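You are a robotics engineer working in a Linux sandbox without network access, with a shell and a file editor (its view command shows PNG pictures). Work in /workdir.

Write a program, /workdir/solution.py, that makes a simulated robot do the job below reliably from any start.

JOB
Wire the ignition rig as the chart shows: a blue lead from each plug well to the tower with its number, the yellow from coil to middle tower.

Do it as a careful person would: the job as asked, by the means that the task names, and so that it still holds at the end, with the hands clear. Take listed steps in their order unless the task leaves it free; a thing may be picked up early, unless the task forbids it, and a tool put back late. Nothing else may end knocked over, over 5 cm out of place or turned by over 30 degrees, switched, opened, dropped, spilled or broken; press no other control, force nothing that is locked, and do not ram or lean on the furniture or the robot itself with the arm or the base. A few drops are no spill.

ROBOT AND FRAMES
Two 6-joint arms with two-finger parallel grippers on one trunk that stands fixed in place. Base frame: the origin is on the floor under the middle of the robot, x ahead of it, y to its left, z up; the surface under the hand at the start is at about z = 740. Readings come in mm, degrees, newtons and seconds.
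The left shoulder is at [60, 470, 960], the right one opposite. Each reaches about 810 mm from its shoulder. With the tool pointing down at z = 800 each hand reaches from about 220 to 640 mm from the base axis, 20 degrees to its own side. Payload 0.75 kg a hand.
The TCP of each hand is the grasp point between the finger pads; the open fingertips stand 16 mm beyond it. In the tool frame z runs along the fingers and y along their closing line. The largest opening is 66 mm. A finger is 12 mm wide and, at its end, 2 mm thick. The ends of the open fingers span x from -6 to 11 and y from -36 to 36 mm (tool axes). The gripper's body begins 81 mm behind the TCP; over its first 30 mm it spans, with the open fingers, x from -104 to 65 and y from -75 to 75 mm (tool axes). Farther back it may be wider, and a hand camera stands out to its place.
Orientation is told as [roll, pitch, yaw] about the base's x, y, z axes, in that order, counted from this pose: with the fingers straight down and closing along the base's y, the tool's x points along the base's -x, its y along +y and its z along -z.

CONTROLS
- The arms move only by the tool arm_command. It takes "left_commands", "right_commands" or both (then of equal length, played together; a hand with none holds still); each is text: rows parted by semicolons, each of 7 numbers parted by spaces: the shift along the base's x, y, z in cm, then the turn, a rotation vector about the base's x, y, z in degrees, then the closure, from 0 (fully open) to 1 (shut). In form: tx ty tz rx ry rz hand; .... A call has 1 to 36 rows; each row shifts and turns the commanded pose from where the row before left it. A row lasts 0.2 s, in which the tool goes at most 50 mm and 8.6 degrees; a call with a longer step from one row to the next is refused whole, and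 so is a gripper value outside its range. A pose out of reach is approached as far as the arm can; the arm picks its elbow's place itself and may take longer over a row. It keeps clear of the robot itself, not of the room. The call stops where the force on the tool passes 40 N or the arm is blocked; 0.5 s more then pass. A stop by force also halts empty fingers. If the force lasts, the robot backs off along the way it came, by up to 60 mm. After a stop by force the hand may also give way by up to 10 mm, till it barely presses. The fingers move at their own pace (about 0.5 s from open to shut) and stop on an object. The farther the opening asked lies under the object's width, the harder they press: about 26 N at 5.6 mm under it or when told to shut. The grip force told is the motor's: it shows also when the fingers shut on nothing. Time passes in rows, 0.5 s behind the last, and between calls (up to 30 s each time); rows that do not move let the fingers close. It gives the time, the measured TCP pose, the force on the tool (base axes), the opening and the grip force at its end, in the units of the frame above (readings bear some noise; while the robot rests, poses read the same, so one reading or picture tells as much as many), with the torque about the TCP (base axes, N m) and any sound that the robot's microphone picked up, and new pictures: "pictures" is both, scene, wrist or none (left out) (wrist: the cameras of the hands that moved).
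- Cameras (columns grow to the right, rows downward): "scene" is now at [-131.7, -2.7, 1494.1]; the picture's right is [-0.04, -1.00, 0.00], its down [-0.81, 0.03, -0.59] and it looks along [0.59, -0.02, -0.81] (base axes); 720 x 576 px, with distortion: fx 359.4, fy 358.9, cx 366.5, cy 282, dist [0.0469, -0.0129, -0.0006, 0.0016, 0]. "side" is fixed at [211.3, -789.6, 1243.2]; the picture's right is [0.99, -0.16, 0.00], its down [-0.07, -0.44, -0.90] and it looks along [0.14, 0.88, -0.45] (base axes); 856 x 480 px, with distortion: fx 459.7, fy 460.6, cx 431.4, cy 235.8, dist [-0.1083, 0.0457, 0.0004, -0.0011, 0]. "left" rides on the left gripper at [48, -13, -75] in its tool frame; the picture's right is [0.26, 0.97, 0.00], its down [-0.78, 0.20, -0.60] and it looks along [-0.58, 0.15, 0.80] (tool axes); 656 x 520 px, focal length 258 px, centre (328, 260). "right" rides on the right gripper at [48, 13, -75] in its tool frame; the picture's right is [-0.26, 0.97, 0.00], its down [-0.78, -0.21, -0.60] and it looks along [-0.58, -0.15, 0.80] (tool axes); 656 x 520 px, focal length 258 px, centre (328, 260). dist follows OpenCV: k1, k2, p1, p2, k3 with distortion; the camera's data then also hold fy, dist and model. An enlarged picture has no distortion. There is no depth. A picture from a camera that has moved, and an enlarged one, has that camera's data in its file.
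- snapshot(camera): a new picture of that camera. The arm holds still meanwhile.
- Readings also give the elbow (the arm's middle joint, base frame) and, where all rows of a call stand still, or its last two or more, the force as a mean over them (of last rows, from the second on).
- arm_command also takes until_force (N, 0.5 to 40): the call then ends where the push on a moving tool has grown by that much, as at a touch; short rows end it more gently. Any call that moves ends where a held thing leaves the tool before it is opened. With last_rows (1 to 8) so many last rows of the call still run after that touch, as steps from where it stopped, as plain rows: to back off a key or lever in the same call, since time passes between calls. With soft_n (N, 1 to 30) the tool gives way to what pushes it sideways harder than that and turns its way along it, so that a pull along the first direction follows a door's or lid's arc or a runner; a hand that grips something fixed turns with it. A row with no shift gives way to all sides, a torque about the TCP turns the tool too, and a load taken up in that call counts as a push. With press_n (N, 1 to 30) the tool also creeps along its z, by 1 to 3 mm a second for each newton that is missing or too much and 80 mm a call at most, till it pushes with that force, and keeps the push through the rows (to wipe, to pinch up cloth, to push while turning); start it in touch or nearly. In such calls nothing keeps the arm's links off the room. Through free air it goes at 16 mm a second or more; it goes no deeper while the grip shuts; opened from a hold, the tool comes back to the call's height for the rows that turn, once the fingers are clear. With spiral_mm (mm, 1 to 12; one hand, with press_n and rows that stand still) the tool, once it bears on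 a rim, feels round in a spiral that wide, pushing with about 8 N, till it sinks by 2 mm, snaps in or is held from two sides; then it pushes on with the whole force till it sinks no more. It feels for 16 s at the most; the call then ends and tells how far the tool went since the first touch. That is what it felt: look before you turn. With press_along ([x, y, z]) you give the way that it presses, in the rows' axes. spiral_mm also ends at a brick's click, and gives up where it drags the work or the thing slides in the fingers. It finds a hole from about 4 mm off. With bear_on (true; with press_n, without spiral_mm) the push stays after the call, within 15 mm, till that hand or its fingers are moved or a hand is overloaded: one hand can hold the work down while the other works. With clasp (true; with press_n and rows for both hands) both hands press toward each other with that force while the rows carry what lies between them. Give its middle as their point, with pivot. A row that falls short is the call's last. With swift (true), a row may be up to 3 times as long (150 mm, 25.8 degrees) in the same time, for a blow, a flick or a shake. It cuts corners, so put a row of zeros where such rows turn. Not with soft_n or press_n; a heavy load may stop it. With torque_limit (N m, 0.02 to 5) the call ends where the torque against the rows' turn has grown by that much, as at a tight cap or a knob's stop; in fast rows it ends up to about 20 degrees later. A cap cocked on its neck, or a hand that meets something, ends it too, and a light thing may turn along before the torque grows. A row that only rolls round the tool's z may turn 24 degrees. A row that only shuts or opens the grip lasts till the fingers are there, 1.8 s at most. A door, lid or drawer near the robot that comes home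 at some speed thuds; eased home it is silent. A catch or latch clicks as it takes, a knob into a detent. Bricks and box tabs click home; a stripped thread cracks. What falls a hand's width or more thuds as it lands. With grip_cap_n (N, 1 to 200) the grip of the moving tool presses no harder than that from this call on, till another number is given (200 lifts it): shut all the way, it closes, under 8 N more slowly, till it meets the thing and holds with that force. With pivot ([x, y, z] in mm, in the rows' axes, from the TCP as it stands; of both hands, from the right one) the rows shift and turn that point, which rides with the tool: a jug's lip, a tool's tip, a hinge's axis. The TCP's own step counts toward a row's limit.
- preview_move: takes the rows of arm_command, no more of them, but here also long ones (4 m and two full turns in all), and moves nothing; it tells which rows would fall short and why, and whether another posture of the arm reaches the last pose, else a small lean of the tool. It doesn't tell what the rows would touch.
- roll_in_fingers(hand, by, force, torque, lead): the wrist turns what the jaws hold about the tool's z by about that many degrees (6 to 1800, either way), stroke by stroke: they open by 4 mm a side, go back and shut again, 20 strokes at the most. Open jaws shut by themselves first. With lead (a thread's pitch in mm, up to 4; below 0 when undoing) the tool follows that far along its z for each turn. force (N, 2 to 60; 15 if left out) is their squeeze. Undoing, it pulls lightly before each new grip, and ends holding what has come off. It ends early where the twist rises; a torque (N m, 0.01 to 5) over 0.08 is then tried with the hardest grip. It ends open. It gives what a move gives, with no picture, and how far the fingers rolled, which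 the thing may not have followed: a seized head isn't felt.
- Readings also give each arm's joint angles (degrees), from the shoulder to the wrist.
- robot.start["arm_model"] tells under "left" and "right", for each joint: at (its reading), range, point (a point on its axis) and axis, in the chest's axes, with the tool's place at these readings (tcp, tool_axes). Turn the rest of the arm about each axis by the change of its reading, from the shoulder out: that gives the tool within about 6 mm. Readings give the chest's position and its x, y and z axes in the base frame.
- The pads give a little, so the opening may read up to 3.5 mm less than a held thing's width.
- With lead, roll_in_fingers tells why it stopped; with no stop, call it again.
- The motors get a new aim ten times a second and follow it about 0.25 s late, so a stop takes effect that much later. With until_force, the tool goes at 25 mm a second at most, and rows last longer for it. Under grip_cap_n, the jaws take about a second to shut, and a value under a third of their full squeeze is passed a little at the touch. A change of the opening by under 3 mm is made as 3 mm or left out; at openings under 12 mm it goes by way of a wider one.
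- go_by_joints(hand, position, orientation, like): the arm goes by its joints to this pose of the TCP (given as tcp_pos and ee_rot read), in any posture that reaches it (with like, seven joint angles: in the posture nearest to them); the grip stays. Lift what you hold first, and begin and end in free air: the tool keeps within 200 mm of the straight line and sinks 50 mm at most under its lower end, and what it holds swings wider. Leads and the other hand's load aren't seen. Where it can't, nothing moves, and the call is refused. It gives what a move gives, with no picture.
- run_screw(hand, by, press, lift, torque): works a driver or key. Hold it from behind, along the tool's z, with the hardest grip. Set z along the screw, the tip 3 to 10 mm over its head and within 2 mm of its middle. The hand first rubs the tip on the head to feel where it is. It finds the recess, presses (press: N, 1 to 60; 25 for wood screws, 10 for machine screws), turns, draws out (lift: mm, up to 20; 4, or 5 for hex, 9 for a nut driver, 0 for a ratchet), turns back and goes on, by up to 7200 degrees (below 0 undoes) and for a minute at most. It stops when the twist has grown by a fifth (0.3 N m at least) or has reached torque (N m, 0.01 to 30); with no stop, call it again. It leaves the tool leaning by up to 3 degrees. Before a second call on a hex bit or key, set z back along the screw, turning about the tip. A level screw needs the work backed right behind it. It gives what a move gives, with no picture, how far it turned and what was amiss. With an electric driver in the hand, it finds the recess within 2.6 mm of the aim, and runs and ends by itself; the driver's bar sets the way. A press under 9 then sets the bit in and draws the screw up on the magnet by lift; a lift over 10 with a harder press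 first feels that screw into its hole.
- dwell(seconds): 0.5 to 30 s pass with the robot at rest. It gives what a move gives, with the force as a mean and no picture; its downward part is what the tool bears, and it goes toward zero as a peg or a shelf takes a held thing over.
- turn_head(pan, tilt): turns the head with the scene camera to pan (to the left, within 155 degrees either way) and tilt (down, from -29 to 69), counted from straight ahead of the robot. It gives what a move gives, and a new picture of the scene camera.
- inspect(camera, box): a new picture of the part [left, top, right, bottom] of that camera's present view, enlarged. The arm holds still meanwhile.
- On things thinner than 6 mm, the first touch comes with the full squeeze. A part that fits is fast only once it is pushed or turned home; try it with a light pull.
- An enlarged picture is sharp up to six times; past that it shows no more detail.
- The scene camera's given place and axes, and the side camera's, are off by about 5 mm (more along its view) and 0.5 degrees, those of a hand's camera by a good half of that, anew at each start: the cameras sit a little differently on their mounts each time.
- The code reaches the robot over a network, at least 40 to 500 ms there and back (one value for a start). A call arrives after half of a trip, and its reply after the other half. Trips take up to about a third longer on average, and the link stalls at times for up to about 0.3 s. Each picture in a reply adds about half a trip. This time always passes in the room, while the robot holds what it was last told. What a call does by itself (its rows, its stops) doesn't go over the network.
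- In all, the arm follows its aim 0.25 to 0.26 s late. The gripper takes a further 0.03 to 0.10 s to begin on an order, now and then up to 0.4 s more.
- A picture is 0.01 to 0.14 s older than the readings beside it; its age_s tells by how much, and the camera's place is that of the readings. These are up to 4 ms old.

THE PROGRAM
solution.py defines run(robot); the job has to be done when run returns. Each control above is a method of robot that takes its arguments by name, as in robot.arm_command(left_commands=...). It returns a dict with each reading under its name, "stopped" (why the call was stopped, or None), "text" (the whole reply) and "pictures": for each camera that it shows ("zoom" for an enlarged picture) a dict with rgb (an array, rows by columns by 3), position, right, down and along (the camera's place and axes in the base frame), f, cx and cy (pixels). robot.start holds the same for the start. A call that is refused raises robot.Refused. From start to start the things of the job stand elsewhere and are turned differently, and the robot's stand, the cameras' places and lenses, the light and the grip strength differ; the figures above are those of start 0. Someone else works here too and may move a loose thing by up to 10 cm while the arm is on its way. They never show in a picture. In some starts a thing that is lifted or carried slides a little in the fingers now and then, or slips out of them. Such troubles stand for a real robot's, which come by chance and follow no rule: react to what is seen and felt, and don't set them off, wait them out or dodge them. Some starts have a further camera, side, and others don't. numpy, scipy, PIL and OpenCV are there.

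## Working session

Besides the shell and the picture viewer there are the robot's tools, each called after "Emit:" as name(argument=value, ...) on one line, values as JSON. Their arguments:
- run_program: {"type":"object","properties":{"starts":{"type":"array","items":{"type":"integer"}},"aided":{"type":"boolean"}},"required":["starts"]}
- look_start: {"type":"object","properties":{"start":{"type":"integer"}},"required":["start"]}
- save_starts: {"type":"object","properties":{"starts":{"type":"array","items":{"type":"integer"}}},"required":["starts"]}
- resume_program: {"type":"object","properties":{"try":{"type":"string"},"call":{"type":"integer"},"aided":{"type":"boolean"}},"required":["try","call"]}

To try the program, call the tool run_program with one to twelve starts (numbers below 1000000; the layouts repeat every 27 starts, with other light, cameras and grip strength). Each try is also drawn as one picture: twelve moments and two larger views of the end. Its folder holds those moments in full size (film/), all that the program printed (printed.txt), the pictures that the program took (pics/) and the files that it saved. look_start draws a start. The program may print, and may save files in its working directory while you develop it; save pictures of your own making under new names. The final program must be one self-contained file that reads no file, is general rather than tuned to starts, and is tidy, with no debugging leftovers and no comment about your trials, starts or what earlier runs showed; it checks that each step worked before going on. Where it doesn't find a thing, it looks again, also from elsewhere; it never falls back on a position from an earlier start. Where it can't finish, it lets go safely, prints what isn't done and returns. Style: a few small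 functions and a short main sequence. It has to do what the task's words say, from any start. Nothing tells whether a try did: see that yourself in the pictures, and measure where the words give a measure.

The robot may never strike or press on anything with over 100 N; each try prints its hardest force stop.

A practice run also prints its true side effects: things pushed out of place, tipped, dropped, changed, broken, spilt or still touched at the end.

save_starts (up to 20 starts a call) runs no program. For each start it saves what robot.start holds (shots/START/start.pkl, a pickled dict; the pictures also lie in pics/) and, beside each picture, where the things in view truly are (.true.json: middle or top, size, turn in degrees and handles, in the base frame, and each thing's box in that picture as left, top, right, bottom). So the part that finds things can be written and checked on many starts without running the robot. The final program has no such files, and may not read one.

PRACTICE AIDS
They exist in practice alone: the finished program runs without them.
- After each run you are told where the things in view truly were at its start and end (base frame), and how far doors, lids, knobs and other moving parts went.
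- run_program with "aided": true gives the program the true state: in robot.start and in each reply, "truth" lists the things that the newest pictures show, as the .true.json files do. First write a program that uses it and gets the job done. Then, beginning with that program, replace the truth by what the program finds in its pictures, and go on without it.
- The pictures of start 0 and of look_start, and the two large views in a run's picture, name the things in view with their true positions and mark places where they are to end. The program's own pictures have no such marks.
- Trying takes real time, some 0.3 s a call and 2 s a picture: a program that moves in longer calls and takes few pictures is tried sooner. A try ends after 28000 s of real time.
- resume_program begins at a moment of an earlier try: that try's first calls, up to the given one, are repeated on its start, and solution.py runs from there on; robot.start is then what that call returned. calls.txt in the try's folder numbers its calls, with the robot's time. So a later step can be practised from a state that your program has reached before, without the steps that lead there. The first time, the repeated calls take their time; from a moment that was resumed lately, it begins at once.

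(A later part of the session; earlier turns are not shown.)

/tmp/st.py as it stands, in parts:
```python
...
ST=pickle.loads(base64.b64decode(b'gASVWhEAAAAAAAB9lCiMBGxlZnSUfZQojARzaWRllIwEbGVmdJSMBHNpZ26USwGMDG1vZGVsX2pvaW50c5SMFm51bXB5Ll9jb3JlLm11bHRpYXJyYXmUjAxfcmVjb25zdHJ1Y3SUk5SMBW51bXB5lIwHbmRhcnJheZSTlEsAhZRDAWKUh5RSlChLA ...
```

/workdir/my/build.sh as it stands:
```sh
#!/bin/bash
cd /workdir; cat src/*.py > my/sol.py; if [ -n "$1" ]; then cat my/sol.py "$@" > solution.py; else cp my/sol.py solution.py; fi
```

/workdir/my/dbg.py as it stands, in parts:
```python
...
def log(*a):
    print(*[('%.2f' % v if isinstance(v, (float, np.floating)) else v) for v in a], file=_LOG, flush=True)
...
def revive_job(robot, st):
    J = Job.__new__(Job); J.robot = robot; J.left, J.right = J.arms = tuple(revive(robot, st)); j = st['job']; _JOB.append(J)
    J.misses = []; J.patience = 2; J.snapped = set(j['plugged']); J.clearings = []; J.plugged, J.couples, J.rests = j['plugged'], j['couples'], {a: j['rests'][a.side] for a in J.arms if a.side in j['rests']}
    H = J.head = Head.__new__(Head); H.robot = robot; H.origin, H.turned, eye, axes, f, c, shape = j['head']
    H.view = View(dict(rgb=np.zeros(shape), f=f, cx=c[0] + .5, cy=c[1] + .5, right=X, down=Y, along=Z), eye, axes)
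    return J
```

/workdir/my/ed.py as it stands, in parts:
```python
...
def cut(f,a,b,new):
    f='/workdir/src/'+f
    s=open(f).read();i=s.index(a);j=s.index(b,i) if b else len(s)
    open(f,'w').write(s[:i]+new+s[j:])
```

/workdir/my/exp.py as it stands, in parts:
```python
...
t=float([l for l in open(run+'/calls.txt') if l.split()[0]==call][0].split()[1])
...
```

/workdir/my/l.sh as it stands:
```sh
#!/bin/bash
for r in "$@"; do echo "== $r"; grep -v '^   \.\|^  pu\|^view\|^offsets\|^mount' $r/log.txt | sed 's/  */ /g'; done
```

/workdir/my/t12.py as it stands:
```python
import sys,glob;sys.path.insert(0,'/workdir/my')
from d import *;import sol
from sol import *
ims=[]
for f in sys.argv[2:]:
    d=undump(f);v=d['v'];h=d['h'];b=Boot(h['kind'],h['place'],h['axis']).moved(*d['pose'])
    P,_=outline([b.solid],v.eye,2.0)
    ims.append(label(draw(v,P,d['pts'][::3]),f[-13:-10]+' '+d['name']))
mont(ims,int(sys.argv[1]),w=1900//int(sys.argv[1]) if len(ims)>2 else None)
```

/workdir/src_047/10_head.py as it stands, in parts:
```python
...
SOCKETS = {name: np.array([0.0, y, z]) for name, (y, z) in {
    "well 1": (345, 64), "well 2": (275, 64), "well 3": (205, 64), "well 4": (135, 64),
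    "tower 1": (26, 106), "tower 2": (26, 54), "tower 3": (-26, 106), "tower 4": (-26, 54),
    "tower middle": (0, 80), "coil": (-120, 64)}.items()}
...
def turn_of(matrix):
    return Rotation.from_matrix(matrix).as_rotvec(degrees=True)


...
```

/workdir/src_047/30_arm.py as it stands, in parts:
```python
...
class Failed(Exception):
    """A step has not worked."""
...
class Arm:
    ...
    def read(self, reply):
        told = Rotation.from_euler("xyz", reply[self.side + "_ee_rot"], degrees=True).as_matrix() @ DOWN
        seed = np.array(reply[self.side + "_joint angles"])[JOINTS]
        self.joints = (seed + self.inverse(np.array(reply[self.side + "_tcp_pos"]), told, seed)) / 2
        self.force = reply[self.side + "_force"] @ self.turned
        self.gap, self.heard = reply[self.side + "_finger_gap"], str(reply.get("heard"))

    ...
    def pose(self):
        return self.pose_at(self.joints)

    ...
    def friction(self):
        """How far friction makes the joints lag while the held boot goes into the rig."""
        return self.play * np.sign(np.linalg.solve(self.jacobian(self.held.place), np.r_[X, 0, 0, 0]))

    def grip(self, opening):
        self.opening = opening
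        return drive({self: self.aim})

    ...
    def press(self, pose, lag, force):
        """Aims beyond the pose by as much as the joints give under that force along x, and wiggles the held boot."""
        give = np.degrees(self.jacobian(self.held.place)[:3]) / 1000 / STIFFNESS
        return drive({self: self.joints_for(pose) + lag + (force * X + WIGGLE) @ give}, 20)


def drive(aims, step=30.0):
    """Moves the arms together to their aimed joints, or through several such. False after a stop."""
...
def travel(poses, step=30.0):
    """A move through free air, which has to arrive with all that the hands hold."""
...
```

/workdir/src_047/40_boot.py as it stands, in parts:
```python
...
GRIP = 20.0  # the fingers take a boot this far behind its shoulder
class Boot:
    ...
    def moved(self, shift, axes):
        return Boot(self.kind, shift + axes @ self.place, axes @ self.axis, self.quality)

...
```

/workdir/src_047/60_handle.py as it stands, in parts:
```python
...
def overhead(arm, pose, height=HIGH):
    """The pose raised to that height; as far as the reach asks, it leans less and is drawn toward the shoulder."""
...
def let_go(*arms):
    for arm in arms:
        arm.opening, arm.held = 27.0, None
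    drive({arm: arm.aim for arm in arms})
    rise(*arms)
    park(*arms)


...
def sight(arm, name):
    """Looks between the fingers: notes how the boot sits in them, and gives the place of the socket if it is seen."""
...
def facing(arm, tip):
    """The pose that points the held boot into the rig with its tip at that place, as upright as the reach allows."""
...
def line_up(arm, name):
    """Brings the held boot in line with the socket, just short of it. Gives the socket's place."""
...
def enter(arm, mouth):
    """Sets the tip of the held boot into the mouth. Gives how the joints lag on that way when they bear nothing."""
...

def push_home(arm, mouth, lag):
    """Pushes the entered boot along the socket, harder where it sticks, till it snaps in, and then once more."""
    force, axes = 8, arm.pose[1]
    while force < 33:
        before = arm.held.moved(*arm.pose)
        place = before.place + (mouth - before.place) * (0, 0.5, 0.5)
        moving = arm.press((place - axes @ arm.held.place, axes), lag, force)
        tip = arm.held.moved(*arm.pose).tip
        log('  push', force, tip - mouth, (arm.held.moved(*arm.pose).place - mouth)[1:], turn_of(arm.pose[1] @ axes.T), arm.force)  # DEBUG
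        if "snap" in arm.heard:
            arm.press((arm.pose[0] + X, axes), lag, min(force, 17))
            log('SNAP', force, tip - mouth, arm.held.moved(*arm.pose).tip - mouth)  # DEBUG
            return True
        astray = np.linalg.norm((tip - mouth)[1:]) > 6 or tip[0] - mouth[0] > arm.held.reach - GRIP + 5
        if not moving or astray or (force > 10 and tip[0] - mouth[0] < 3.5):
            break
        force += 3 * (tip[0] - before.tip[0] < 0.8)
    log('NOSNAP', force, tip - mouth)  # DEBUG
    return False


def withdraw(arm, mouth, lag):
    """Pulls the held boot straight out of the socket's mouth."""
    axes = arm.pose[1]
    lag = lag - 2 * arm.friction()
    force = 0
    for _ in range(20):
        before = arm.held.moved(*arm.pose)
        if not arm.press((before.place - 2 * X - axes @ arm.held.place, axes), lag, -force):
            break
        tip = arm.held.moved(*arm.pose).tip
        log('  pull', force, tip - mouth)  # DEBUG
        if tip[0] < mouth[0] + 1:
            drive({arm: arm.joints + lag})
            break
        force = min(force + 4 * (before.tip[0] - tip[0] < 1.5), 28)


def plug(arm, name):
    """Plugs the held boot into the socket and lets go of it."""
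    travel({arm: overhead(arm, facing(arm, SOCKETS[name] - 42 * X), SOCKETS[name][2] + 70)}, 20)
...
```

View /workdir/runs/047_start2721/film.png

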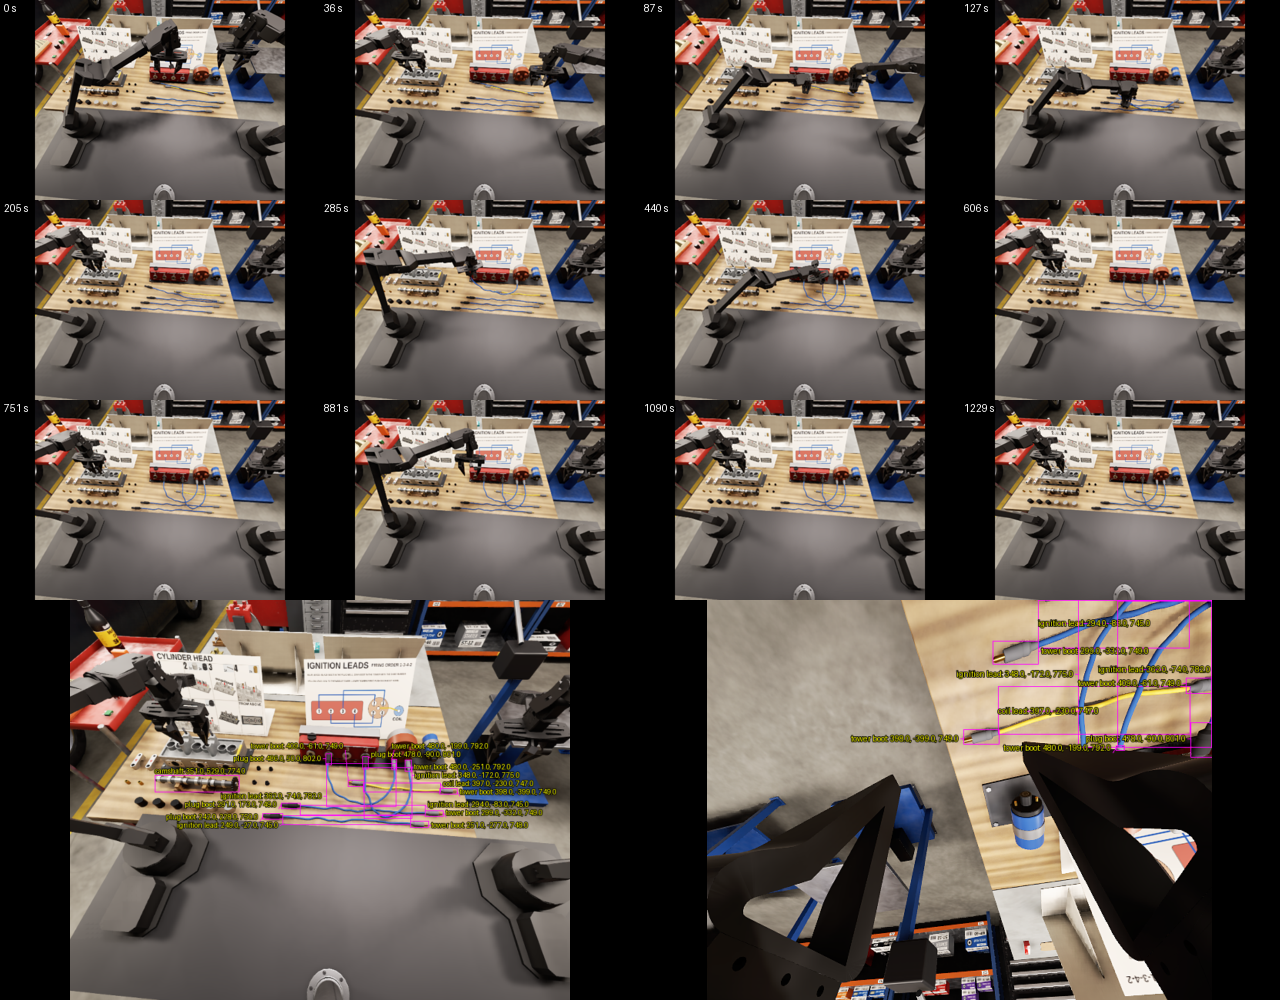

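```bash
cd /workdir && awk '/^sight 32/{p=1} /^check 3/{p=0} p' runs/047_start2721/log.txt | sed 's/  */ /g' | cut -c1-170 | head -70; grep -n 'well 4' -B1 -A3 <(my/l.sh runs/046_start2721) | cut -c1-200 | head -30
```

```text
sight 32 well 4 held [2.1 0.7 7.5] tilt 20 dtip [-0.2 0.6 -2.4] 0.34 socket [ 0.7 0. -1.5] 0.12 gap 17.50
 . 417.6 l [-53.3 137.7 70.4] lag [-0.4 1.2 -0.5 0.5 0.6 -0.6] F [-5.6 8.7 0. ] gap 17.50 
 . 418.4 l [-50. 138.3 69.3] lag [-0.3 1.1 -0.4 0.5 0.4 -0.5] F [-5.8 8.1 0.7] gap 17.50 
 . 419.2 l [-48. 138.4 69.3] lag [-0.3 1.2 -0.6 0.6 0.6 -0.5] F [-5.8 8.1 1.1] gap 17.50 
 . 420.2 l [-44.8 137.6 68.5] lag [-0.4 1. -0.3 0.5 0.4 -0.6] F [-5.3 6.9 4. ] gap 17.50 
 . 421.0 l [-44.1 136.8 68.6] lag [-0.5 1.1 -0.6 -0. 0.5 -0.7] F [-9.3 11.5 2.6] gap 17.50 
 . 421.8 l [-44. 136.6 68.1] lag [-0.3 1. -0.3 -0.1 0.3 -0.5] F [-9.2 11.3 1.5] gap 17.50 
 . 424.2 l [-36.8 138.8 70.4] lag [-1.5 0.5 0.3 -0.5 0.1 0.4] F [-7.8 1.6 2.9] gap 17.50 
 push 8 [9. 0.8 0.7] [0.6 0.7] [-0.1 -0.5 -0.1] [-7.8 1.6 2.9]
 . 426.4 l [-31.9 138.9 70.6] lag [-1.6 0.5 0.4 -0.6 -0.2 0.2] F [-10.5 2.7 0.5] gap 17.50 
 push 8 [13.9 0.9 0.7] [0.8 0.9] [-0.1 -0.2 -0.1] [-10.5 2.7 0.5]
 . 428.6 l [-29.9 138.2 70.6] lag [-1.9 0.7 -0.1 -0.7 -0.1 -0.2] F [-10.4 2.3 3. ] gap 17.50 
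 push 8 [15.8 0.4 0.4] [0.1 0.9] [-0.2 0.1 0.1] [-10.4 2.3 3. ]
 . 430.8 l [-28.5 137.6 70.8] lag [-1.9 0.5 0.4 -0.8 -0.7 -0.2] F [-11.8 1.6 1.7] gap 17.50 
 push 8 [17.2 -0.2 0.4] [-0.5 1.1] [-0. 0.4 0. ] [-11.8 1.6 1.7]
 . 433.0 l [-28.3 137.1 70.3] lag [-2. 0.7 -0. -0.8 -0.4 -0.3] F [-12.8 4.2 2.1] gap 17.50 
 push 8 [17.4 -0.8 -0.1] [-1. 0.6] [-0.1 0.4 -0. ] [-12.8 4.2 2.1]
 . 435.3 l [-28.3 137.1 69.3] lag [-2.6 0.5 0.1 -1.2 -0.7 -0.1] F [-14.3 2.1 1.5] gap 17.50 
 push 11 [17.4 -0.9 -1.1] [-1. -0.4] [ 0.1 0.4 -0.2] [-14.3 2.1 1.5]
 . 437.5 l [-27.9 136.9 69.4] lag [-3.2 0.4 -0.1 -1.5 -0.7 0.2] F [-18.9 2.6 1.3] gap 17.50 
 push 14 [17.9 -1.2 -0.9] [-1.2 -0.3] [ 0.1 0.2 -0.4] [-18.9 2.6 1.3]
 . 439.8 l [-26.6 136.8 68.8] lag [-3.8 0.2 -0. -1.8 -0.8 0.1] F [-22.1 5.8 6.1] gap 17.50 
 push 17 [19.1 -1.2 -1.4] [-1.3 -0.9] [ 0. 0.2 -0.3] [-22.1 5.8 6.1]
 . 442.0 l [-26. 136.5 68.9] lag [-3.9 0.2 0.1 -1.6 -1.1 -0. ] F [-26.4 10.8 7.1] gap 17.50 
 push 17 [19.8 -1.5 -1.4] [-1.5 -0.8] [ 0.2 0.2 -0.3] [-26.4 10.8 7.1]
 . 444.2 l [-25.4 136.6 68.8] lag [-4.6 0.2 -0.2 -1.8 -0.9 -0.3] F [-27.7 8.4 5.7] gap 17.50 
 push 20 [20.3 -1.3 -1.4] [-1.5 -0.9] [ 0.1 0.1 -0.1] [-27.7 8.4 5.7]
 . 446.4 l [-24. 136.8 69.1] lag [-5.2 0.2 -0.2 -1.9 -1. -0.4] F [-27.2 8.7 1.9] gap 17.50 
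 push 23 [21.8 -1.1 -1. ] [-1.3 -0.6] [ 0.2 -0.1 -0.1] [-27.2 8.7 1.9]
 . 448.6 l [-23.7 136.5 69.2] lag [-5.3 0.1 -0.1 -1.8 -1.4 -0.5] F [-25.4 6.9 1. ] gap 17.50 
 push 23 [22.1 -1.4 -1. ] [-1.6 -0.5] [ 0.3 0.1 -0.2] [-25.4 6.9 1. ]
EVENT 450.3 {'stopped': 'stopped in row 6 (left hand): the force on the tool passed its limit at 40 N (the readings are from after the stop); the commanded pose is now th
 . 450.3 l [-23.5 136.6 69.8] lag [0. 0. 0. 0. 0. 0.] F [-4.8 7.8 6.7] gap 17.50 {'stopped': 'stopped in row 6 (left hand): the force on the tool passed its limit at 40 N
 push 26 [22.3 -1.3 -0.5] [-1.5 0.1] [ 0.5 0.1 -0.1] [-4.8 7.8 6.7]
NOSNAP 26 [22.3 -1.3 -0.5]
 . 452.5 l [-23.5 137.8 69.8] lag [ 0.1 -1.3 -0.2 0.3 0.8 0.5] F [ 8.3 -10.9 -2.3] gap 17.50 
 pull 0 [22.3 -0.5 -0.1]
 . 454.7 l [-24.6 138.2 71. ] lag [ 0.8 -1.2 0.3 0.7 0.5 0.1] F [ 7.5 -4.8 -16.3] gap 17.50 
 pull 4 [21.1 0.2 0.9]
 . 456.9 l [-24.4 138.4 70.5] lag [ 1.8 -1.4 0.7 0.9 1. 0.4] F [14.7 -7.6 -5.1] gap 17.50 
 pull 8 [21.4 0.3 0.5]
 . 459.1 l [-24.6 138.5 70.4] lag [ 2.6 -1.3 0.8 1.3 1. 0.3] F [19.6 -8.4 -5.5] gap 17.50 
 pull 12 [21.1 0.5 0.4]
 . 461.3 l [-25.7 138.7 70.9] lag [ 3.4 -1.1 0.9 1.7 0.9 0.2] F [ 22.9 -8.1 -12.3] gap 17.50 
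 pull 16 [20. 0.6 0.7]
EVENT 462.4 {'stopped': 'stopped in row 3 (left hand): the force on the tool passed its limit at 40 N (the readings are from after the stop); the commanded pose is now th
 . 462.4 l [-25.8 138.5 70.3] lag [0. 0. 0. 0. 0. 0.] F [ 4.6 -6.6 -7.3] gap 17.50 {'stopped': 'stopped in row 3 (left hand): the force on the tool passed its limit at 40
EVENT 463.6 {'stopped': 'stopped in row 3 (left hand): the force on the tool passed its limit at 50 N (the readings are from after the stop); the commanded pose is now th
 . 463.6 l [-28.7 139.7 71.7] lag [0. 0. 0. 0. 0. 0.] F [-4.1 4.3 -4. ] gap 17.50 {'stopped': 'stopped in row 3 (left hand): the force on the tool passed its limit at 50 
TROUBLE a hand was stopped on its way
 . 464.4 r [-158.8 -195.1 271.6] lag [ 0. -0.7 1.8 -0.4 -0.7 -0.1] F [0.7 0.8 0.1] gap 26.40 
 . 465.8 r [-156.8 -194.9 312.1] lag [-0.2 -2. -0.3 0. 0.3 -0.1] F [ 0.3 -0.4 -3.6] gap 26.40 
 . 466.6 r [-156.8 -194.9 312.5] lag [-0.1 -1. -0.3 0. 0. -0.1] F [ 0.5 0.1 -3.8] gap 26.40 
 . 467.5 r [-161.9 -196.6 261.6] lag [ 0.1 0.8 0.4 -0. -0.1 -0.1] F [-0.4 -0.4 2.3] gap 26.40 
EVENT 468.6 {'stopped': 'stopped in row 3 (left hand): the force on the tool passed its limit at 53 N (the readings are from after the stop); the commanded pose is now th
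 . 468.6 l [-32.4 141. 74.1] lag [0. 0. 0. 0. 0. 0.] F [-1.6 1.5 -2.5] gap 18.50 {'stopped': 'stopped in row 3 (left hand): the force on the tool passed its limit at 53 N
 . 470.0 l [-57.4 139.4 73.9] lag [ 2.1 3.2 -0.1 1.3 2.8 0.5] F [11.9 -4.7 9.5] gap 8.20 
 . 471.2 l [-63. 139.5 64.1] lag [ 1.5 3.5 1.8 1.6 -0.4 0.2] F [15.2 3.1 26.1] gap 5.60 
EVENT 472.6 {'stopped': 'stopped in row 3 (left hand): the force on the tool passed its limit at 40 N (the readings are from after the stop); the commanded pose is now th
 . 472.6 l [-59.4 136.7 69.3] lag [0. 0. 0. 0. 0. 0.] F [0.1 1.4 7. ] gap 5.60 {'stopped': 'stopped in row 3 (left hand): the force on the tool passed its limit at 40 N (
 . 473.5 l [-61.9 136.9 68.4] lag [-0.1 0. -0. -0.5 -0.4 0.1] F [-2.3 2.8 0.7] gap 26.70 
 . 474.9 l [-73.4 142.9 101.4] lag [-0. -2.7 1.6 0.2 -0.2 -0. ] F [ 4.7 -9. -2.4] gap 26.70 
 . 476.1 l [-73.9 142.4 172.3] lag [ 0. -1.6 -0.3 0.3 0.2 -0.2] F [-0.7 0.7 -1.9] gap 26.70 
 . 479.1 l [-164.2 636.2 279.5] lag [ 0.2 -0.7 3.7 -1.8 -3.1 0.1] F [ 3.7 -0.2 1. ] gap 26.70 
92-SNAP 17 [15. -0.1 -0.6] [16.1 -0.3 -1.2]
93:sight 40 well 4 held [-12.3 0.3 13.9] tilt 33 dtip [-10.6 -2.9 7.5] 0.14 socket [ 0.7 -4.2 -0.4] 0.12 gap 17.80
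94-TROUBLE a boot sits badly in the fingers
95-EVENT 573.1 {'heard': 'thud'}
96-check 3
--
111-held [ 4.8 2.3 14.8] 12.50
112:sight 45 well 4 held [-9.4 -0.2 11.4] tilt 32 dtip [-9.8 -1.1 5.6] 0.12 socket [ 0.3 -3.8 -0.1] 0.11 gap 17.20
113-TROUBLE a boot sits badly in the fingers
114-check 3
115-survey 46 2 bb(-182,343)78 yg(-39,157)72 yg(-74,-169)-89 bg(-234,-47)-88 bb(-225,396)93 bg(-196,-93)-88 bb(-252,442)90
--
120-held [ 4.1 1.5 16.4] 12.50
121:sight 48 well 4 held [10.8 -0.2 18.4] tilt 19 dtip [ 6.2 -0.7 0.7] 0.07 socket [ 0.3 -4. -0.6] 0.10 gap 17.20
122-TROUBLE a boot sits badly in the fingers
123-check 3
124-survey 49 2 bb(-138,352)71 yg(-39,157)72 yg(-74,-169)-89 bg(-234,-47)-87 bb(-225,396)93 bb(-252,442)90 bg(-196,-93)-88
--
129-held [ 4.4 0.3 14.3] 12.20
130:sight 51 well 4 held [-0.1 1.6 14.1] tilt 56 dtip [13. 2.2 22.1] 0.20 socket [ 0.7 -4.1 -0.5] 0.09 gap 17.20
131-TROUBLE a boot sits badly in the fingers
132-check 3
133-survey 52 2 bb(-171,341)75 yg(-39,157)72 yg(-74,-169)-89 bg(-234,-47)-88 bb(-225,396)93 bg(-196,-93)-89 bb(-252,442)90
--
138-held [ 5. 1.1 16.3] 12.20
139:sight 54 well 4 held [13.1 0.1 17.8] tilt 2 dtip [ 5.2 -1.5 -13.3] 0.11 socket [ 0.3 -4.2 -0.5] 0.11 gap 17.20
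140-TROUBLE a boot sits badly in the fingers
141-check 3
142-survey 55 2 yg(-39,157)72 bb(-125,355)70 yg(-74,-169)-89 bg(-234,-47)-87 bb(-225,396)93 bg(-196,-93)-88 bb(-252,442)90
--
```

```bash
cd /workdir && cat > my/t41.py <<'E'
import glob,re,numpy as np,collections
def vec(s): return [np.array(x.split(),float) for x in re.findall(r'\[([^\]]*)\]',s)]
R=[]
for run in sorted(glob.glob('runs/02[378]_*')+glob.glob('runs/03[237]_*')+glob.glob('runs/04[367]_*')):
    try: L=open(run+'/log.txt').read().split('\n')
    except: continue
    for l in L:
        if l.startswith('sight'): name=l.split(' held')[0].split(' ',2)[2];P=[]
        if l.startswith('  push'): P.append((int(l.split()[1]),*vec(l)))
        if l.startswith(('SNAP','NOSNAP')): R.append((run[5:],name,l.split()[0],P))
for kind in ('well 1','well 2','well 3','well 4','tower','coil'):
    S=[r for r in R if r[1].startswith(kind)]
    print(kind,len(S),sorted(collections.Counter(r[3][-1][0] for r in S if r[2]=='SNAP').items()),[(r[0],r[3][-1][0],r[3][-1][1][0]) for r in S if r[2]!='SNAP'])
    print('   stall at 8 N',np.percentile([max(p[1][0] for p in r[3] if p[0]==8) for r in S if r[3][-1][0]>8],[0,10,50,90,100]),'before snap',np.percentile([r[3][-2][1][0] for r in S if len(r[3])>1],[0,10,50,90,100]))
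for r in R:
    if r[3][-1][0]>=23 and 'well' in r[1] or r[3][-1][0]>=26: print(r[:3],' '.join('%d:%.0f'%(p[0],p[1][0]) for p in r[3]),r[3][-2][4])
E
python my/t41.py | sed 's/np.float64//g' | cut -c1-260
```

```text
well 1 78 [(8, 1), (11, 25), (14, 32), (17, 20)] []
   stall at 8 N [13.5  15.08 16.5  17.7  19.  ] before snap [20.3  21.   22.55 24.1  25.1 ]
well 2 83 [(8, 1), (11, 19), (14, 42), (17, 16), (20, 5)] []
   stall at 8 N [14.9 15.5 16.6 17.7 23.7] before snap [19.1  21.2  22.7  23.98 25.5 ]
well 3 78 [(8, 1), (11, 14), (14, 19), (17, 34), (20, 9), (23, 1)] []
   stall at 8 N [ 9.8 15.5 16.7 17.6 23. ] before snap [17.6  21.17 22.85 24.43 25.4 ]
well 4 82 [(8, 1), (11, 15), (14, 27), (17, 16), (20, 19), (23, 3)] [('047_start2721', 26, (22.3))]
   stall at 8 N [10.9 16.  17.2 18.5 24.6] before snap [18.1  20.65 23.5  24.69 25.8 ]
tower 401 [(8, 6), (11, 94), (14, 135), (17, 124), (20, 35), (23, 7)] []
   stall at 8 N [ 7.7  9.5 10.5 11.5 14.7] before snap [10.  11.2 12.5 14.  15.9]
coil 80 [(8, 8), (11, 29), (14, 26), (17, 17)] []
   stall at 8 N [ 8.8   9.9  11.05 12.09 12.9 ] before snap [10.3  11.69 13.35 14.5  15.8 ]
('023_start40', 'well 3', 'SNAP') 8:8 8:11 8:12 11:15 11:16 11:16 14:17 14:18 17:18 20:18 23:20 23:24 23:26 [-26.7   3.9  -3.7]
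('032_start24', 'well 4', 'SNAP') 8:9 8:13 8:16 8:17 8:17 11:18 11:18 14:18 17:19 20:19 23:27 [-23.4   3.1  -1. ]
('043_start190', 'well 4', 'SNAP') 8:8 8:12 8:14 8:15 8:17 8:17 11:17 14:19 14:19 17:20 20:21 20:22 20:23 20:24 23:25 [-30.8  14.    4.5]
('047_start2705', 'well 4', 'SNAP') 8:9 8:12 8:15 8:16 11:17 11:17 14:18 14:18 17:18 20:19 23:27 [-22.5   2.    5.3]
('047_start2721', 'well 4', 'NOSNAP') 8:9 8:14 8:16 8:17 8:17 11:17 14:18 17:19 17:20 20:20 23:22 23:22 26:22 [-25.4   6.9   1. ]
```

```bash
cd /workdir && cat my/exp.py my/e33.py; awk '$0 ~ /4(1[5-9]|[2-5][0-9])\.[0-9]/' runs/047_start2721/calls.txt | cut -c1-60 | head -30; ls runs/047_start2721/*sight.pkl; python my/t12.py 2 runs/047_start2721/027_sight.pkl runs/047_start2721/032_sight.pkl
```

```text
# usage: python3 my/exp.py runs/X call file.py  -> solution.py with ST = arms' state at that call
import sys,pickle,base64,subprocess;sys.path.insert(0,'/workdir/my')
from d import recs
run,call,f=sys.argv[1:4]
t=float([l for l in open(run+'/calls.txt') if l.split()[0]==call][0].split()[1])
st=[r for r in recs(run) if r['reply']['clock']<=t+.06][-1]['st']
open('/tmp/st.py','w').write("\nimport base64\nST=pickle.loads(base64.b64decode(%r))\n"%base64.b64encode(pickle.dumps(st)))
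subprocess.run(['my/build.sh','my/dbg.py','/tmp/st.py',f])
def run(robot):
    J = revive_job(robot, ST); J.snapped.update(('well 4', 'tower middle'))
    J.persist(J.wire_next, 12)
    J.survey('blue')
    print(len(J.plugged))
305 415.4 s arm_command
306 416.2 s arm_command
307 416.2 s inspect
308 417.6 s arm_command
309 418.4 s arm_command
310 419.2 s arm_command
311 420.2 s arm_command
312 421.0 s arm_command
313 421.8 s arm_command
314 424.2 s arm_command
315 426.4 s arm_command
316 428.6 s arm_command
317 430.8 s arm_command
318 433.0 s arm_command
319 435.3 s arm_command
320 437.5 s arm_command
321 439.8 s arm_command
322 442.0 s arm_command
323 444.2 s arm_command
324 446.4 s arm_command
325 448.6 s arm_command
326 450.3 s arm_command
327 452.5 s arm_command
328 454.7 s arm_command
329 456.9 s arm_command
330 459.1 s arm_command
runs/047_start2721/025_sight.pkl
runs/047_start2721/026_sight.pkl
runs/047_start2721/027_sight.pkl
runs/047_start2721/031_sight.pkl
runs/047_start2721/032_sight.pkl
```

View /workdir/my/a.png

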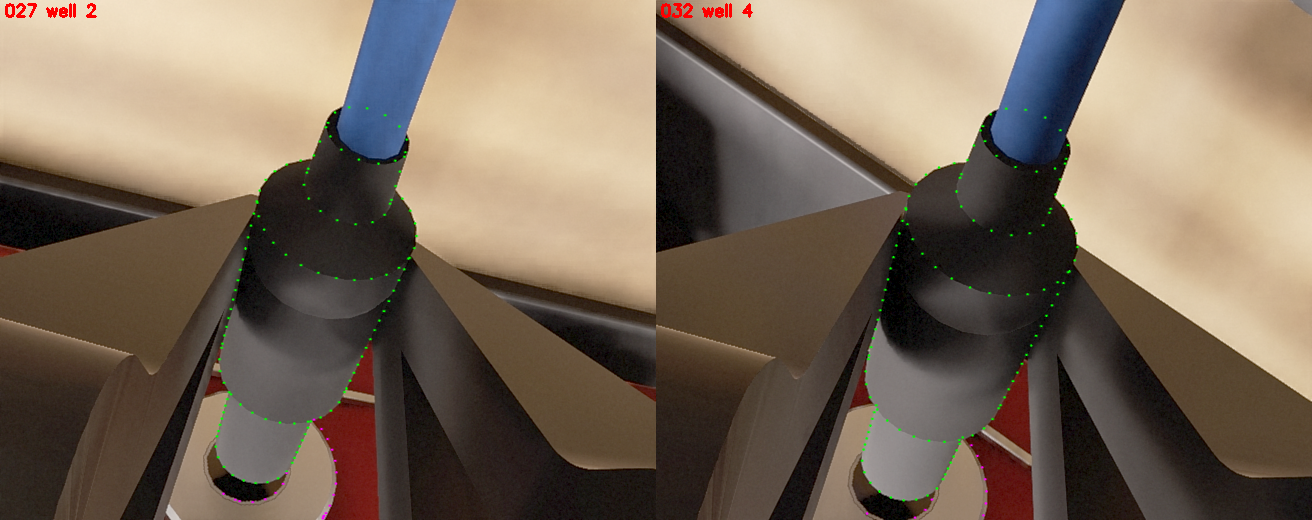

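```bash
cd /workdir && cat > my/e34.py <<'E'
def where(A, tag):
    r = A.robot.snapshot(camera='left')
    T = r['truth']; T = T['things'] if isinstance(T, dict) else T
    print(tag, [(t['centre'], t.get('turn')) for t in T if 'plug boot' in t['name'] and t['centre'][2] > 780], A.held.moved(*A.pose).tip, A.gap)
def run(robot):
    J = revive_job(robot, ST); arm = J.left; lag = np.array([-0.33, 1.17, -0.5, 0.53, 0.53, -0.53]); mouth = SOCKETS['well 4'] + (0.7, 0, -1.5)
    where(arm, 'stuck')
    drive({arm: arm.joints + lag - arm.friction()})
    arm.slack = np.zeros(6)
    sight(arm, 'well 4')
    where(arm, 'eased')
    arm.grip(2 * arm.held.radius + 6)
    where(arm, 'open')
    arm.grip(0)
    sight(arm, 'well 4')
    where(arm, 'regripped')
    print(push_home(arm, mouth, lag))
    where(arm, 'pushed')
E
python my/exp.py runs/047_start2721 326 my/e34.py
```

```text
(no output)
```

Emit:
resume_program(try="047_start2721", call=326, aided=true)

```text
start 2721: the program ran to its end; ended at 478 s after 20 calls; force stops 1, the hardest at 40 N; side effects: ign lead2 a is still touched; picture: runs/048_start2721/film.png
truly, at the start (base frame, mm): ignition lead middle [249.0, -27.0, 745.0]; plug boot middle [240.0, 228.0, 749.0], turned -174.0 degrees; tower boot middle [258.0, -277.0, 748.0], turned 1.0 degrees; ignition lead middle [294.0, -83.0, 745.0]; plug boot middle [290.0, 172.0, 749.0], turned -176.0 degrees; tower boot middle [297.0, -332.0, 748.0], turned 0.0 degrees; ignition lead middle [336.0, -120.0, 745.0]; plug boot middle [336.0, 135.0, 749.0], turned -176.0 degrees; tower boot middle [336.0, -370.0, 748.0], turned -1.0 degrees; ignition lead middle [437.0, -138.0, 748.0]; plug boot middle [484.0, 111.0, 749.0], turned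 173.0 degrees; tower boot middle [421.0, -386.0, 748.0], turned 0.0 degrees; coil lead middle [430.0, -144.0, 750.0]; tower boot middle [452.0, 24.0, 748.0], turned 176.0 degrees; tower boot middle [399.0, -311.0, 749.0], turned -15.0 degrees; flange nut middle [385.0, 280.0, 746.0], turned -90.0 degrees
truly, at the end (base frame, mm): ignition lead middle [249.0, -27.0, 745.0]; plug boot middle [242.0, 228.0, 750.0], turned -178.0 degrees; tower boot middle [251.0, -277.0, 748.0], turned -2.0 degrees; ignition lead middle [294.0, -83.0, 745.0]; plug boot middle [291.0, 173.0, 749.0], turned -179.0 degrees; tower boot middle [299.0, -332.0, 749.0], turned -179.0 degrees; ignition lead middle [352.0, -170.0, 776.0]; plug boot middle [486.0, -90.0, 802.0], turned -90.0 degrees; tower boot middle [480.0, -251.0, 792.0], turned 93.0 degrees; ignition lead middle [362.0, -74.0, 782.0]; plug boot middle [486.0, 50.0, 802.0], turned 90.0 degrees; tower boot middle [480.0, -199.0, 792.0], turned 89.0 degrees; coil lead middle [397.0, -230.0, 747.0]; tower boot middle [409.0, -61.0, 749.0], turned 176.0 degrees; tower boot middle [398.0, -399.0, 749.0], turned -2.0 degrees; wiring chart middle [743.0, -46.0, 873.0], turned -86.0 degrees
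stuck [([482.0, -90.0, 802.0], None), ([486.0, 50.0, 802.0], None)] [ 23.  133.8  62. ] 17.5
eased [([482.0, -90.0, 802.0], None), ([486.0, 50.0, 802.0], None)] [ 22.  135.1  63.2] 17.5
open [([482.0, -90.0, 802.0], None), ([486.0, 50.0, 802.0], None)] [ 22.2 134.9  63.5] 25.4
regripped [([482.0, -90.0, 802.0], None), ([486.0, 50.0, 802.0], None)] [ 21.8 135.   63.3] 17.5
True
pushed [([486.0, -90.0, 802.0], None), ([486.0, 50.0, 802.0], None)] [ 27.4 134.   62.4] 17.5
```

```bash
cd /workdir && sed 's/  */ /g' runs/048_start2721/log.txt | cut -c1-170; sed -i 's/^    arm.grip(2 \* arm.held.radius + 6)/    pass/' my/e34.py; python my/exp.py runs/047_start2721 326 my/e34.py
```

```text
 . 451.2 l [-23.6 136.9 69.5] lag [-0.2 -0.2 -0. 0.4 0.2 -0.4] F [-6.1 6.7 -1.5] gap 17.50 
sight 1 well 4 held [2.8 0.8 6.6] tilt 18 dtip [ 0.3 0.2 -2. ] 0.29 socket [ 0. -0.2 -1.6] 0.32 gap 17.50
 . 453.1 l [-23.3 136.8 69.9] lag [-0.1 -0.2 0. 0. 0.2 -0.1] F [-2. 1.3 0.2] gap 25.40 
 . 454.2 l [-23.7 137.3 70.2] lag [-0.1 -0.2 0.3 0.1 -0.4 0. ] F [-2. 3.8 0.2] gap 17.50 
sight 2 well 4 held [2.8 0.8 6.7] tilt 19 dtip [ 0.2 -0.1 0.5] 0.28 socket [-0.2 -0.1 -0.6] 0.35 gap 17.50
 . 457.5 l [-22.5 136.9 69.5] lag [-1.9 0.6 -0.1 -0.9 -0.1 0.2] F [-11.4 0.6 10. ] gap 17.50 
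 push 8 [22.3 -0.7 -0.1] [-0.8 0.2] [-0.1 0.1 -0.4] [-11.4 0.6 10. ]
 . 459.7 l [-22.9 137. 69.2] lag [-1.9 0.8 -0.2 -1.1 -0.4 0.4] F [-8.5 -0.7 2. ] gap 17.50 
 push 8 [21.8 -0.6 -0.6] [-0.6 -0.1] [ 0.1 0.3 -0.5] [-8.5 -0.7 2. ]
 . 461.9 l [-22.8 136.9 69.2] lag [-2.6 0.6 -0.1 -1.4 -0.5 0.2] F [-19.4 5.3 3.6] gap 17.50 
 push 11 [22. -0.7 -0.5] [-0.8 -0. ] [-0. 0.3 -0.4] [-19.4 5.3 3.6]
 . 464.1 l [-22.4 136.5 69.2] lag [-3.2 0.5 -0.2 -1.8 -0.6 0.4] F [-16.4 -0.5 9.2] gap 17.50 
 push 14 [22.4 -1.1 -0.5] [-1.2 -0.1] [-0.1 0.3 -0.5] [-16.4 -0.5 9.2]
 . 466.3 l [-21.6 136.6 68.8] lag [-3.8 0.5 -0.7 -2.1 -0.3 0.4] F [-15.2 -3.2 10. ] gap 17.50 
 push 17 [23.2 -1. -0.7] [-1.1 -0.5] [-0.2 0.1 -0.5] [-15.2 -3.2 10. ]
 . 468.5 l [-21.1 136.6 69.1] lag [-3.9 0.7 -0.9 -1.9 -0.1 0.2] F [-24.8 9.5 10.5] gap 17.50 
 push 17 [23.7 -1. -0.3] [-1.1 -0.1] [-0.2 -0.1 -0.5] [-24.8 9.5 10.5]
 . 470.7 l [-20.4 136.6 68.8] lag [-4.5 0.5 -0.8 -2. -0.4 0.1] F [-22.8 5.7 11.8] gap 17.50 
 push 20 [24.4 -1. -0.6] [-1.1 -0.4] [-0.1 -0.1 -0.4] [-22.8 5.7 11.8]
 . 472.9 l [-19.9 136.4 69.2] lag [-5.2 0.3 -0.4 -2.2 -1.1 0.1] F [-24.2 4. 1.1] gap 17.50 
 push 23 [24.9 -1.2 -0.2] [-1.2 -0. ] [ 0.2 -0.1 -0.5] [-24.2 4. 1.1]
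 . 475.1 l [-18.4 136.7 69.5] lag [-5.9 0.2 -0.5 -2.1 -1. -0.2] F [-24.9 -0.7 1.1] gap 17.50 {'heard': 'snap'}
 push 26 [26.5 -0.8 0.3] [-0.9 0.2] [ 0.3 -0.4 -0.4] [-24.9 -0.7 1.1]
 . 477.5 l [-18. 136.6 69.6] lag [-3.9 0.5 -0.4 -1.8 -1. 0.2] F [-23.1 8. 4.4] gap 17.50 
SNAP 26 [26.5 -0.8 0.3] [26.7 -1. -0.1]
```

Emit:
resume_program(try="047_start2721", call=326, aided=true)

```text
start 2721: the program ran to its end; ended at 472 s after 17 calls; force stops 1, the hardest at 40 N; side effects: ign lead2 a is still touched; picture: runs/049_start2721/film.png
truly, at the start (base frame, mm): ignition lead middle [249.0, -27.0, 745.0]; plug boot middle [240.0, 228.0, 749.0], turned -174.0 degrees; tower boot middle [258.0, -277.0, 748.0], turned 1.0 degrees; ignition lead middle [294.0, -83.0, 745.0]; plug boot middle [290.0, 172.0, 749.0], turned -176.0 degrees; tower boot middle [297.0, -332.0, 748.0], turned 0.0 degrees; ignition lead middle [336.0, -120.0, 745.0]; plug boot middle [336.0, 135.0, 749.0], turned -176.0 degrees; tower boot middle [336.0, -370.0, 748.0], turned -1.0 degrees; ignition lead middle [437.0, -138.0, 748.0]; plug boot middle [484.0, 111.0, 749.0], turned 173.0 degrees; tower boot middle [421.0, -386.0, 748.0], turned 0.0 degrees; coil lead middle [430.0, -144.0, 750.0]; tower boot middle [452.0, 24.0, 748.0], turned 176.0 degrees; tower boot middle [399.0, -311.0, 749.0], turned -15.0 degrees; flange nut middle [385.0, 280.0, 746.0], turned -90.0 degrees
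truly, at the end (base frame, mm): ignition lead middle [249.0, -27.0, 745.0]; plug boot middle [242.0, 228.0, 750.0], turned -178.0 degrees; tower boot middle [251.0, -277.0, 748.0], turned -2.0 degrees; ignition lead middle [294.0, -83.0, 745.0]; plug boot middle [291.0, 173.0, 749.0], turned -179.0 degrees; tower boot middle [299.0, -332.0, 749.0], turned -179.0 degrees; ignition lead middle [352.0, -171.0, 776.0]; plug boot middle [486.0, -90.0, 802.0], turned -89.0 degrees; tower boot middle [480.0, -251.0, 792.0], turned 92.0 degrees; ignition lead middle [362.0, -74.0, 782.0]; plug boot middle [486.0, 50.0, 802.0], turned 90.0 degrees; tower boot middle [480.0, -199.0, 792.0], turned 89.0 degrees; coil lead middle [397.0, -230.0, 747.0]; tower boot middle [409.0, -61.0, 749.0], turned 176.0 degrees; tower boot middle [398.0, -399.0, 749.0], turned -2.0 degrees; wiring chart middle [743.0, -46.0, 873.0], turned -86.0 degrees
stuck [([482.0, -90.0, 802.0], None), ([486.0, 50.0, 802.0], None)] [ 23.  133.8  62. ] 17.5
eased [([482.0, -90.0, 802.0], None), ([486.0, 50.0, 802.0], None)] [ 21.9 135.   63.4] 17.5
open [([482.0, -90.0, 802.0], None), ([486.0, 50.0, 802.0], None)] [ 21.9 135.   63.4] 17.5
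regripped [([482.0, -90.0, 802.0], None), ([486.0, 50.0, 802.0], None)] [ 22.1 134.8  63.8] 17.5
True
pushed [([486.0, -90.0, 802.0], None), ([486.0, 50.0, 802.0], None)] [ 27.1 134.5  62.9] 17.5
```

```bash
cd /workdir && sed 's/  */ /g' runs/049_start2721/log.txt | grep -v '^ \.' | cut -c1-170
```

```text
sight 1 well 4 held [2.8 0.8 6.5] tilt 18 dtip [ 0.3 0.1 -2.2] 0.30 socket [ 0.7 -0.2 -2. ] 0.32 gap 17.50
sight 2 well 4 held [2.8 0.8 6.6] tilt 18 dtip [0. 0. 0.1] 0.29 socket [-0.2 -0.3 -0.3] 0.33 gap 17.50
 push 8 [22.2 -0.1 0.4] [-0.6 0.1] [ 0.1 0.2 -0.3] [-13. 3.8 3. ]
 push 11 [22.2 -0.5 0.3] [-0.9 -0.1] [-0. 0.1 -0.4] [-18.2 4.5 10.6]
 push 14 [22.2 -0.6 0.3] [-1. -0.1] [-0.1 0.2 -0.4] [-15.4 -2.9 3.1]
 push 17 [22.5 -0.5 0.1] [-1. -0.3] [-0. 0.1 -0.4] [-21.8 2.9 5.4]
 push 20 [23.3 -0.8 0.3] [-1.2 -0.4] [-0.1 -0.2 -0.4] [-22.7 4.9 10.4]
 push 20 [23.9 -0.3 0.3] [-0.7 -0.3] [ 0. -0.1 -0.5] [-19.4 1.6 6.9]
 push 23 [25. -0.4 0.5] [-0.8 -0.4] [ 0.1 -0.5 -0.5] [-25. 6.8 1. ]
SNAP 23 [25. -0.4 0.5] [26.4 -0.5 0.4]
```

```bash
cd /workdir && python - <<'E'
import sys;sys.path.insert(0,'my')
from ed import *
cut('60_handle.py','def push_home(',None,'''def push_home(arm, mouth, lag):
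    """Pushes the entered boot along the socket, harder where it sticks, till it snaps in, and then once more."""
    force, axes = 8, arm.pose[1]
    for _ in range(45):
        before = arm.held.moved(*arm.pose)
        place = before.place + (mouth - before.place) * (0, 0.5, 0.5)
        stopped = not arm.press((place - axes @ arm.held.place, axes), lag, force)
        tip = arm.held.moved(*arm.pose).tip
        log('  push', force, tip - mouth, (arm.held.moved(*arm.pose).place - mouth)[1:], turn_of(arm.pose[1] @ axes.T), arm.force)  # DEBUG
        if "snap" in arm.heard:
            arm.press((arm.pose[0] + X, axes), lag, min(force, 17))
            log('SNAP', force, tip - mouth, arm.held.moved(*arm.pose).tip - mouth)  # DEBUG
            return True
        astray = np.linalg.norm((tip - mouth)[1:]) > 6 or tip[0] - mouth[0] > arm.held.reach - GRIP + 5
        on_rim = force > 10 and tip[0] - mouth[0] < 3.5
        if astray or on_rim or force > 31 or (stopped and force < 17):
            break
        if stopped:
            force -= 9
        elif tip[0] - before.tip[0] < 0.8:
            force += 3 if force < 20 else 1
    log('NOSNAP', force, tip - mouth)  # DEBUG
    return False


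def withdraw(arm, mouth, lag):
    """Pulls the held boot straight out of the socket's mouth. False if it stays in."""
    force, axes, lag = 0, arm.pose[1], lag - 2 * arm.friction()
    for _ in range(30):
        before = arm.held.moved(*arm.pose)
        stopped = not arm.press((before.place - 2 * X - axes @ arm.held.place, axes), lag, -force)
        tip = arm.held.moved(*arm.pose).tip
        log('  pull', force, tip - mouth)  # DEBUG
        if tip[0] < mouth[0] + 1:
            drive({arm: arm.joints + lag})
            return True
        force = force / 2 if stopped else min(force + 3 * (before.tip[0] - tip[0] < 0.8), 28)
    return False


def plug(arm, name):
    """Plugs the held boot into the socket and lets go of it."""
    travel({arm: overhead(arm, facing(arm, SOCKETS[name] - 42 * X), SOCKETS[name][2] + 70)}, 20)
    for offset in (0 * Z, 0 * Z, 1.4 * Z, -1.4 * Z, 1.4 * Y, -1.4 * Y):
        mouth = line_up(arm, name) + offset
        lag = enter(arm, mouth)
        home = push_home(arm, mouth, lag)
        if home or not withdraw(arm, mouth, lag):
            break
    else:
        travel({arm: facing(arm, SOCKETS[name] - 42 * X)}, 20)
        raise Failed(f"a boot won't go into {name}")
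    home = home or push_home(arm, mouth, lag)
    drive({arm: arm.joints + lag - arm.friction()})
    arm.slack = np.zeros(6)
    let_go(arm)
    if not home:
        raise Failed(f"a boot sticks part way in {name}")


''')
E
cat > my/e35.py <<'E'
def run(robot):
    J = revive_job(robot, ST); arm = J.left; lag = np.array([-0.33, 1.17, -0.5, 0.53, 0.53, -0.53]); mouth = SOCKETS['well 4'] + (0.7, 0, -1.5)
    print('out', withdraw(arm, mouth, lag))
    mouth = line_up(arm, 'well 4'); lag = enter(arm, mouth)
    print('home', push_home(arm, mouth, lag))
E
python my/exp.py runs/047_start2721 326 my/e35.py
```

```text
(no output)
```

Emit:
resume_program(try="047_start2721", call=326)

```text
start 2721: the program ran to its end; ended at 526 s after 49 calls; force stops 1, the hardest at 40 N; side effects: ign lead2 a is still touched; picture: runs/050_start2721/film.png
truly, at the start (base frame, mm): ignition lead middle [249.0, -27.0, 745.0]; plug boot middle [240.0, 228.0, 749.0], turned -174.0 degrees; tower boot middle [258.0, -277.0, 748.0], turned 1.0 degrees; ignition lead middle [294.0, -83.0, 745.0]; plug boot middle [290.0, 172.0, 749.0], turned -176.0 degrees; tower boot middle [297.0, -332.0, 748.0], turned 0.0 degrees; ignition lead middle [336.0, -120.0, 745.0]; plug boot middle [336.0, 135.0, 749.0], turned -176.0 degrees; tower boot middle [336.0, -370.0, 748.0], turned -1.0 degrees; ignition lead middle [437.0, -138.0, 748.0]; plug boot middle [484.0, 111.0, 749.0], turned 173.0 degrees; tower boot middle [421.0, -386.0, 748.0], turned 0.0 degrees; coil lead middle [430.0, -144.0, 750.0]; tower boot middle [452.0, 24.0, 748.0], turned 176.0 degrees; tower boot middle [399.0, -311.0, 749.0], turned -15.0 degrees; flange nut middle [385.0, 280.0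, 746.0], turned -90.0 degrees
truly, at the end (base frame, mm): ignition lead middle [243.0, -27.0, 745.0]; plug boot middle [242.0, 228.0, 750.0], turned -178.0 degrees; tower boot middle [249.0, -276.0, 749.0], turned -174.0 degrees; ignition lead middle [294.0, -83.0, 745.0]; plug boot middle [291.0, 173.0, 749.0], turned -179.0 degrees; tower boot middle [299.0, -332.0, 749.0], turned -179.0 degrees; ignition lead middle [352.0, -170.0, 776.0]; plug boot middle [486.0, -90.0, 802.0], turned -90.0 degrees; tower boot middle [480.0, -251.0, 792.0], turned 97.0 degrees; ignition lead middle [362.0, -74.0, 782.0]; plug boot middle [486.0, 50.0, 802.0], turned 90.0 degrees; tower boot middle [480.0, -199.0, 792.0], turned 89.0 degrees; coil lead middle [397.0, -230.0, 747.0]; tower boot middle [409.0, -61.0, 749.0], turned 176.0 degrees; tower boot middle [398.0, -399.0, 749.0], turned -2.0 degrees; wiring chart middle [743.0, -46.0, 873.0], turned -86.0 degrees
out True
home True
```

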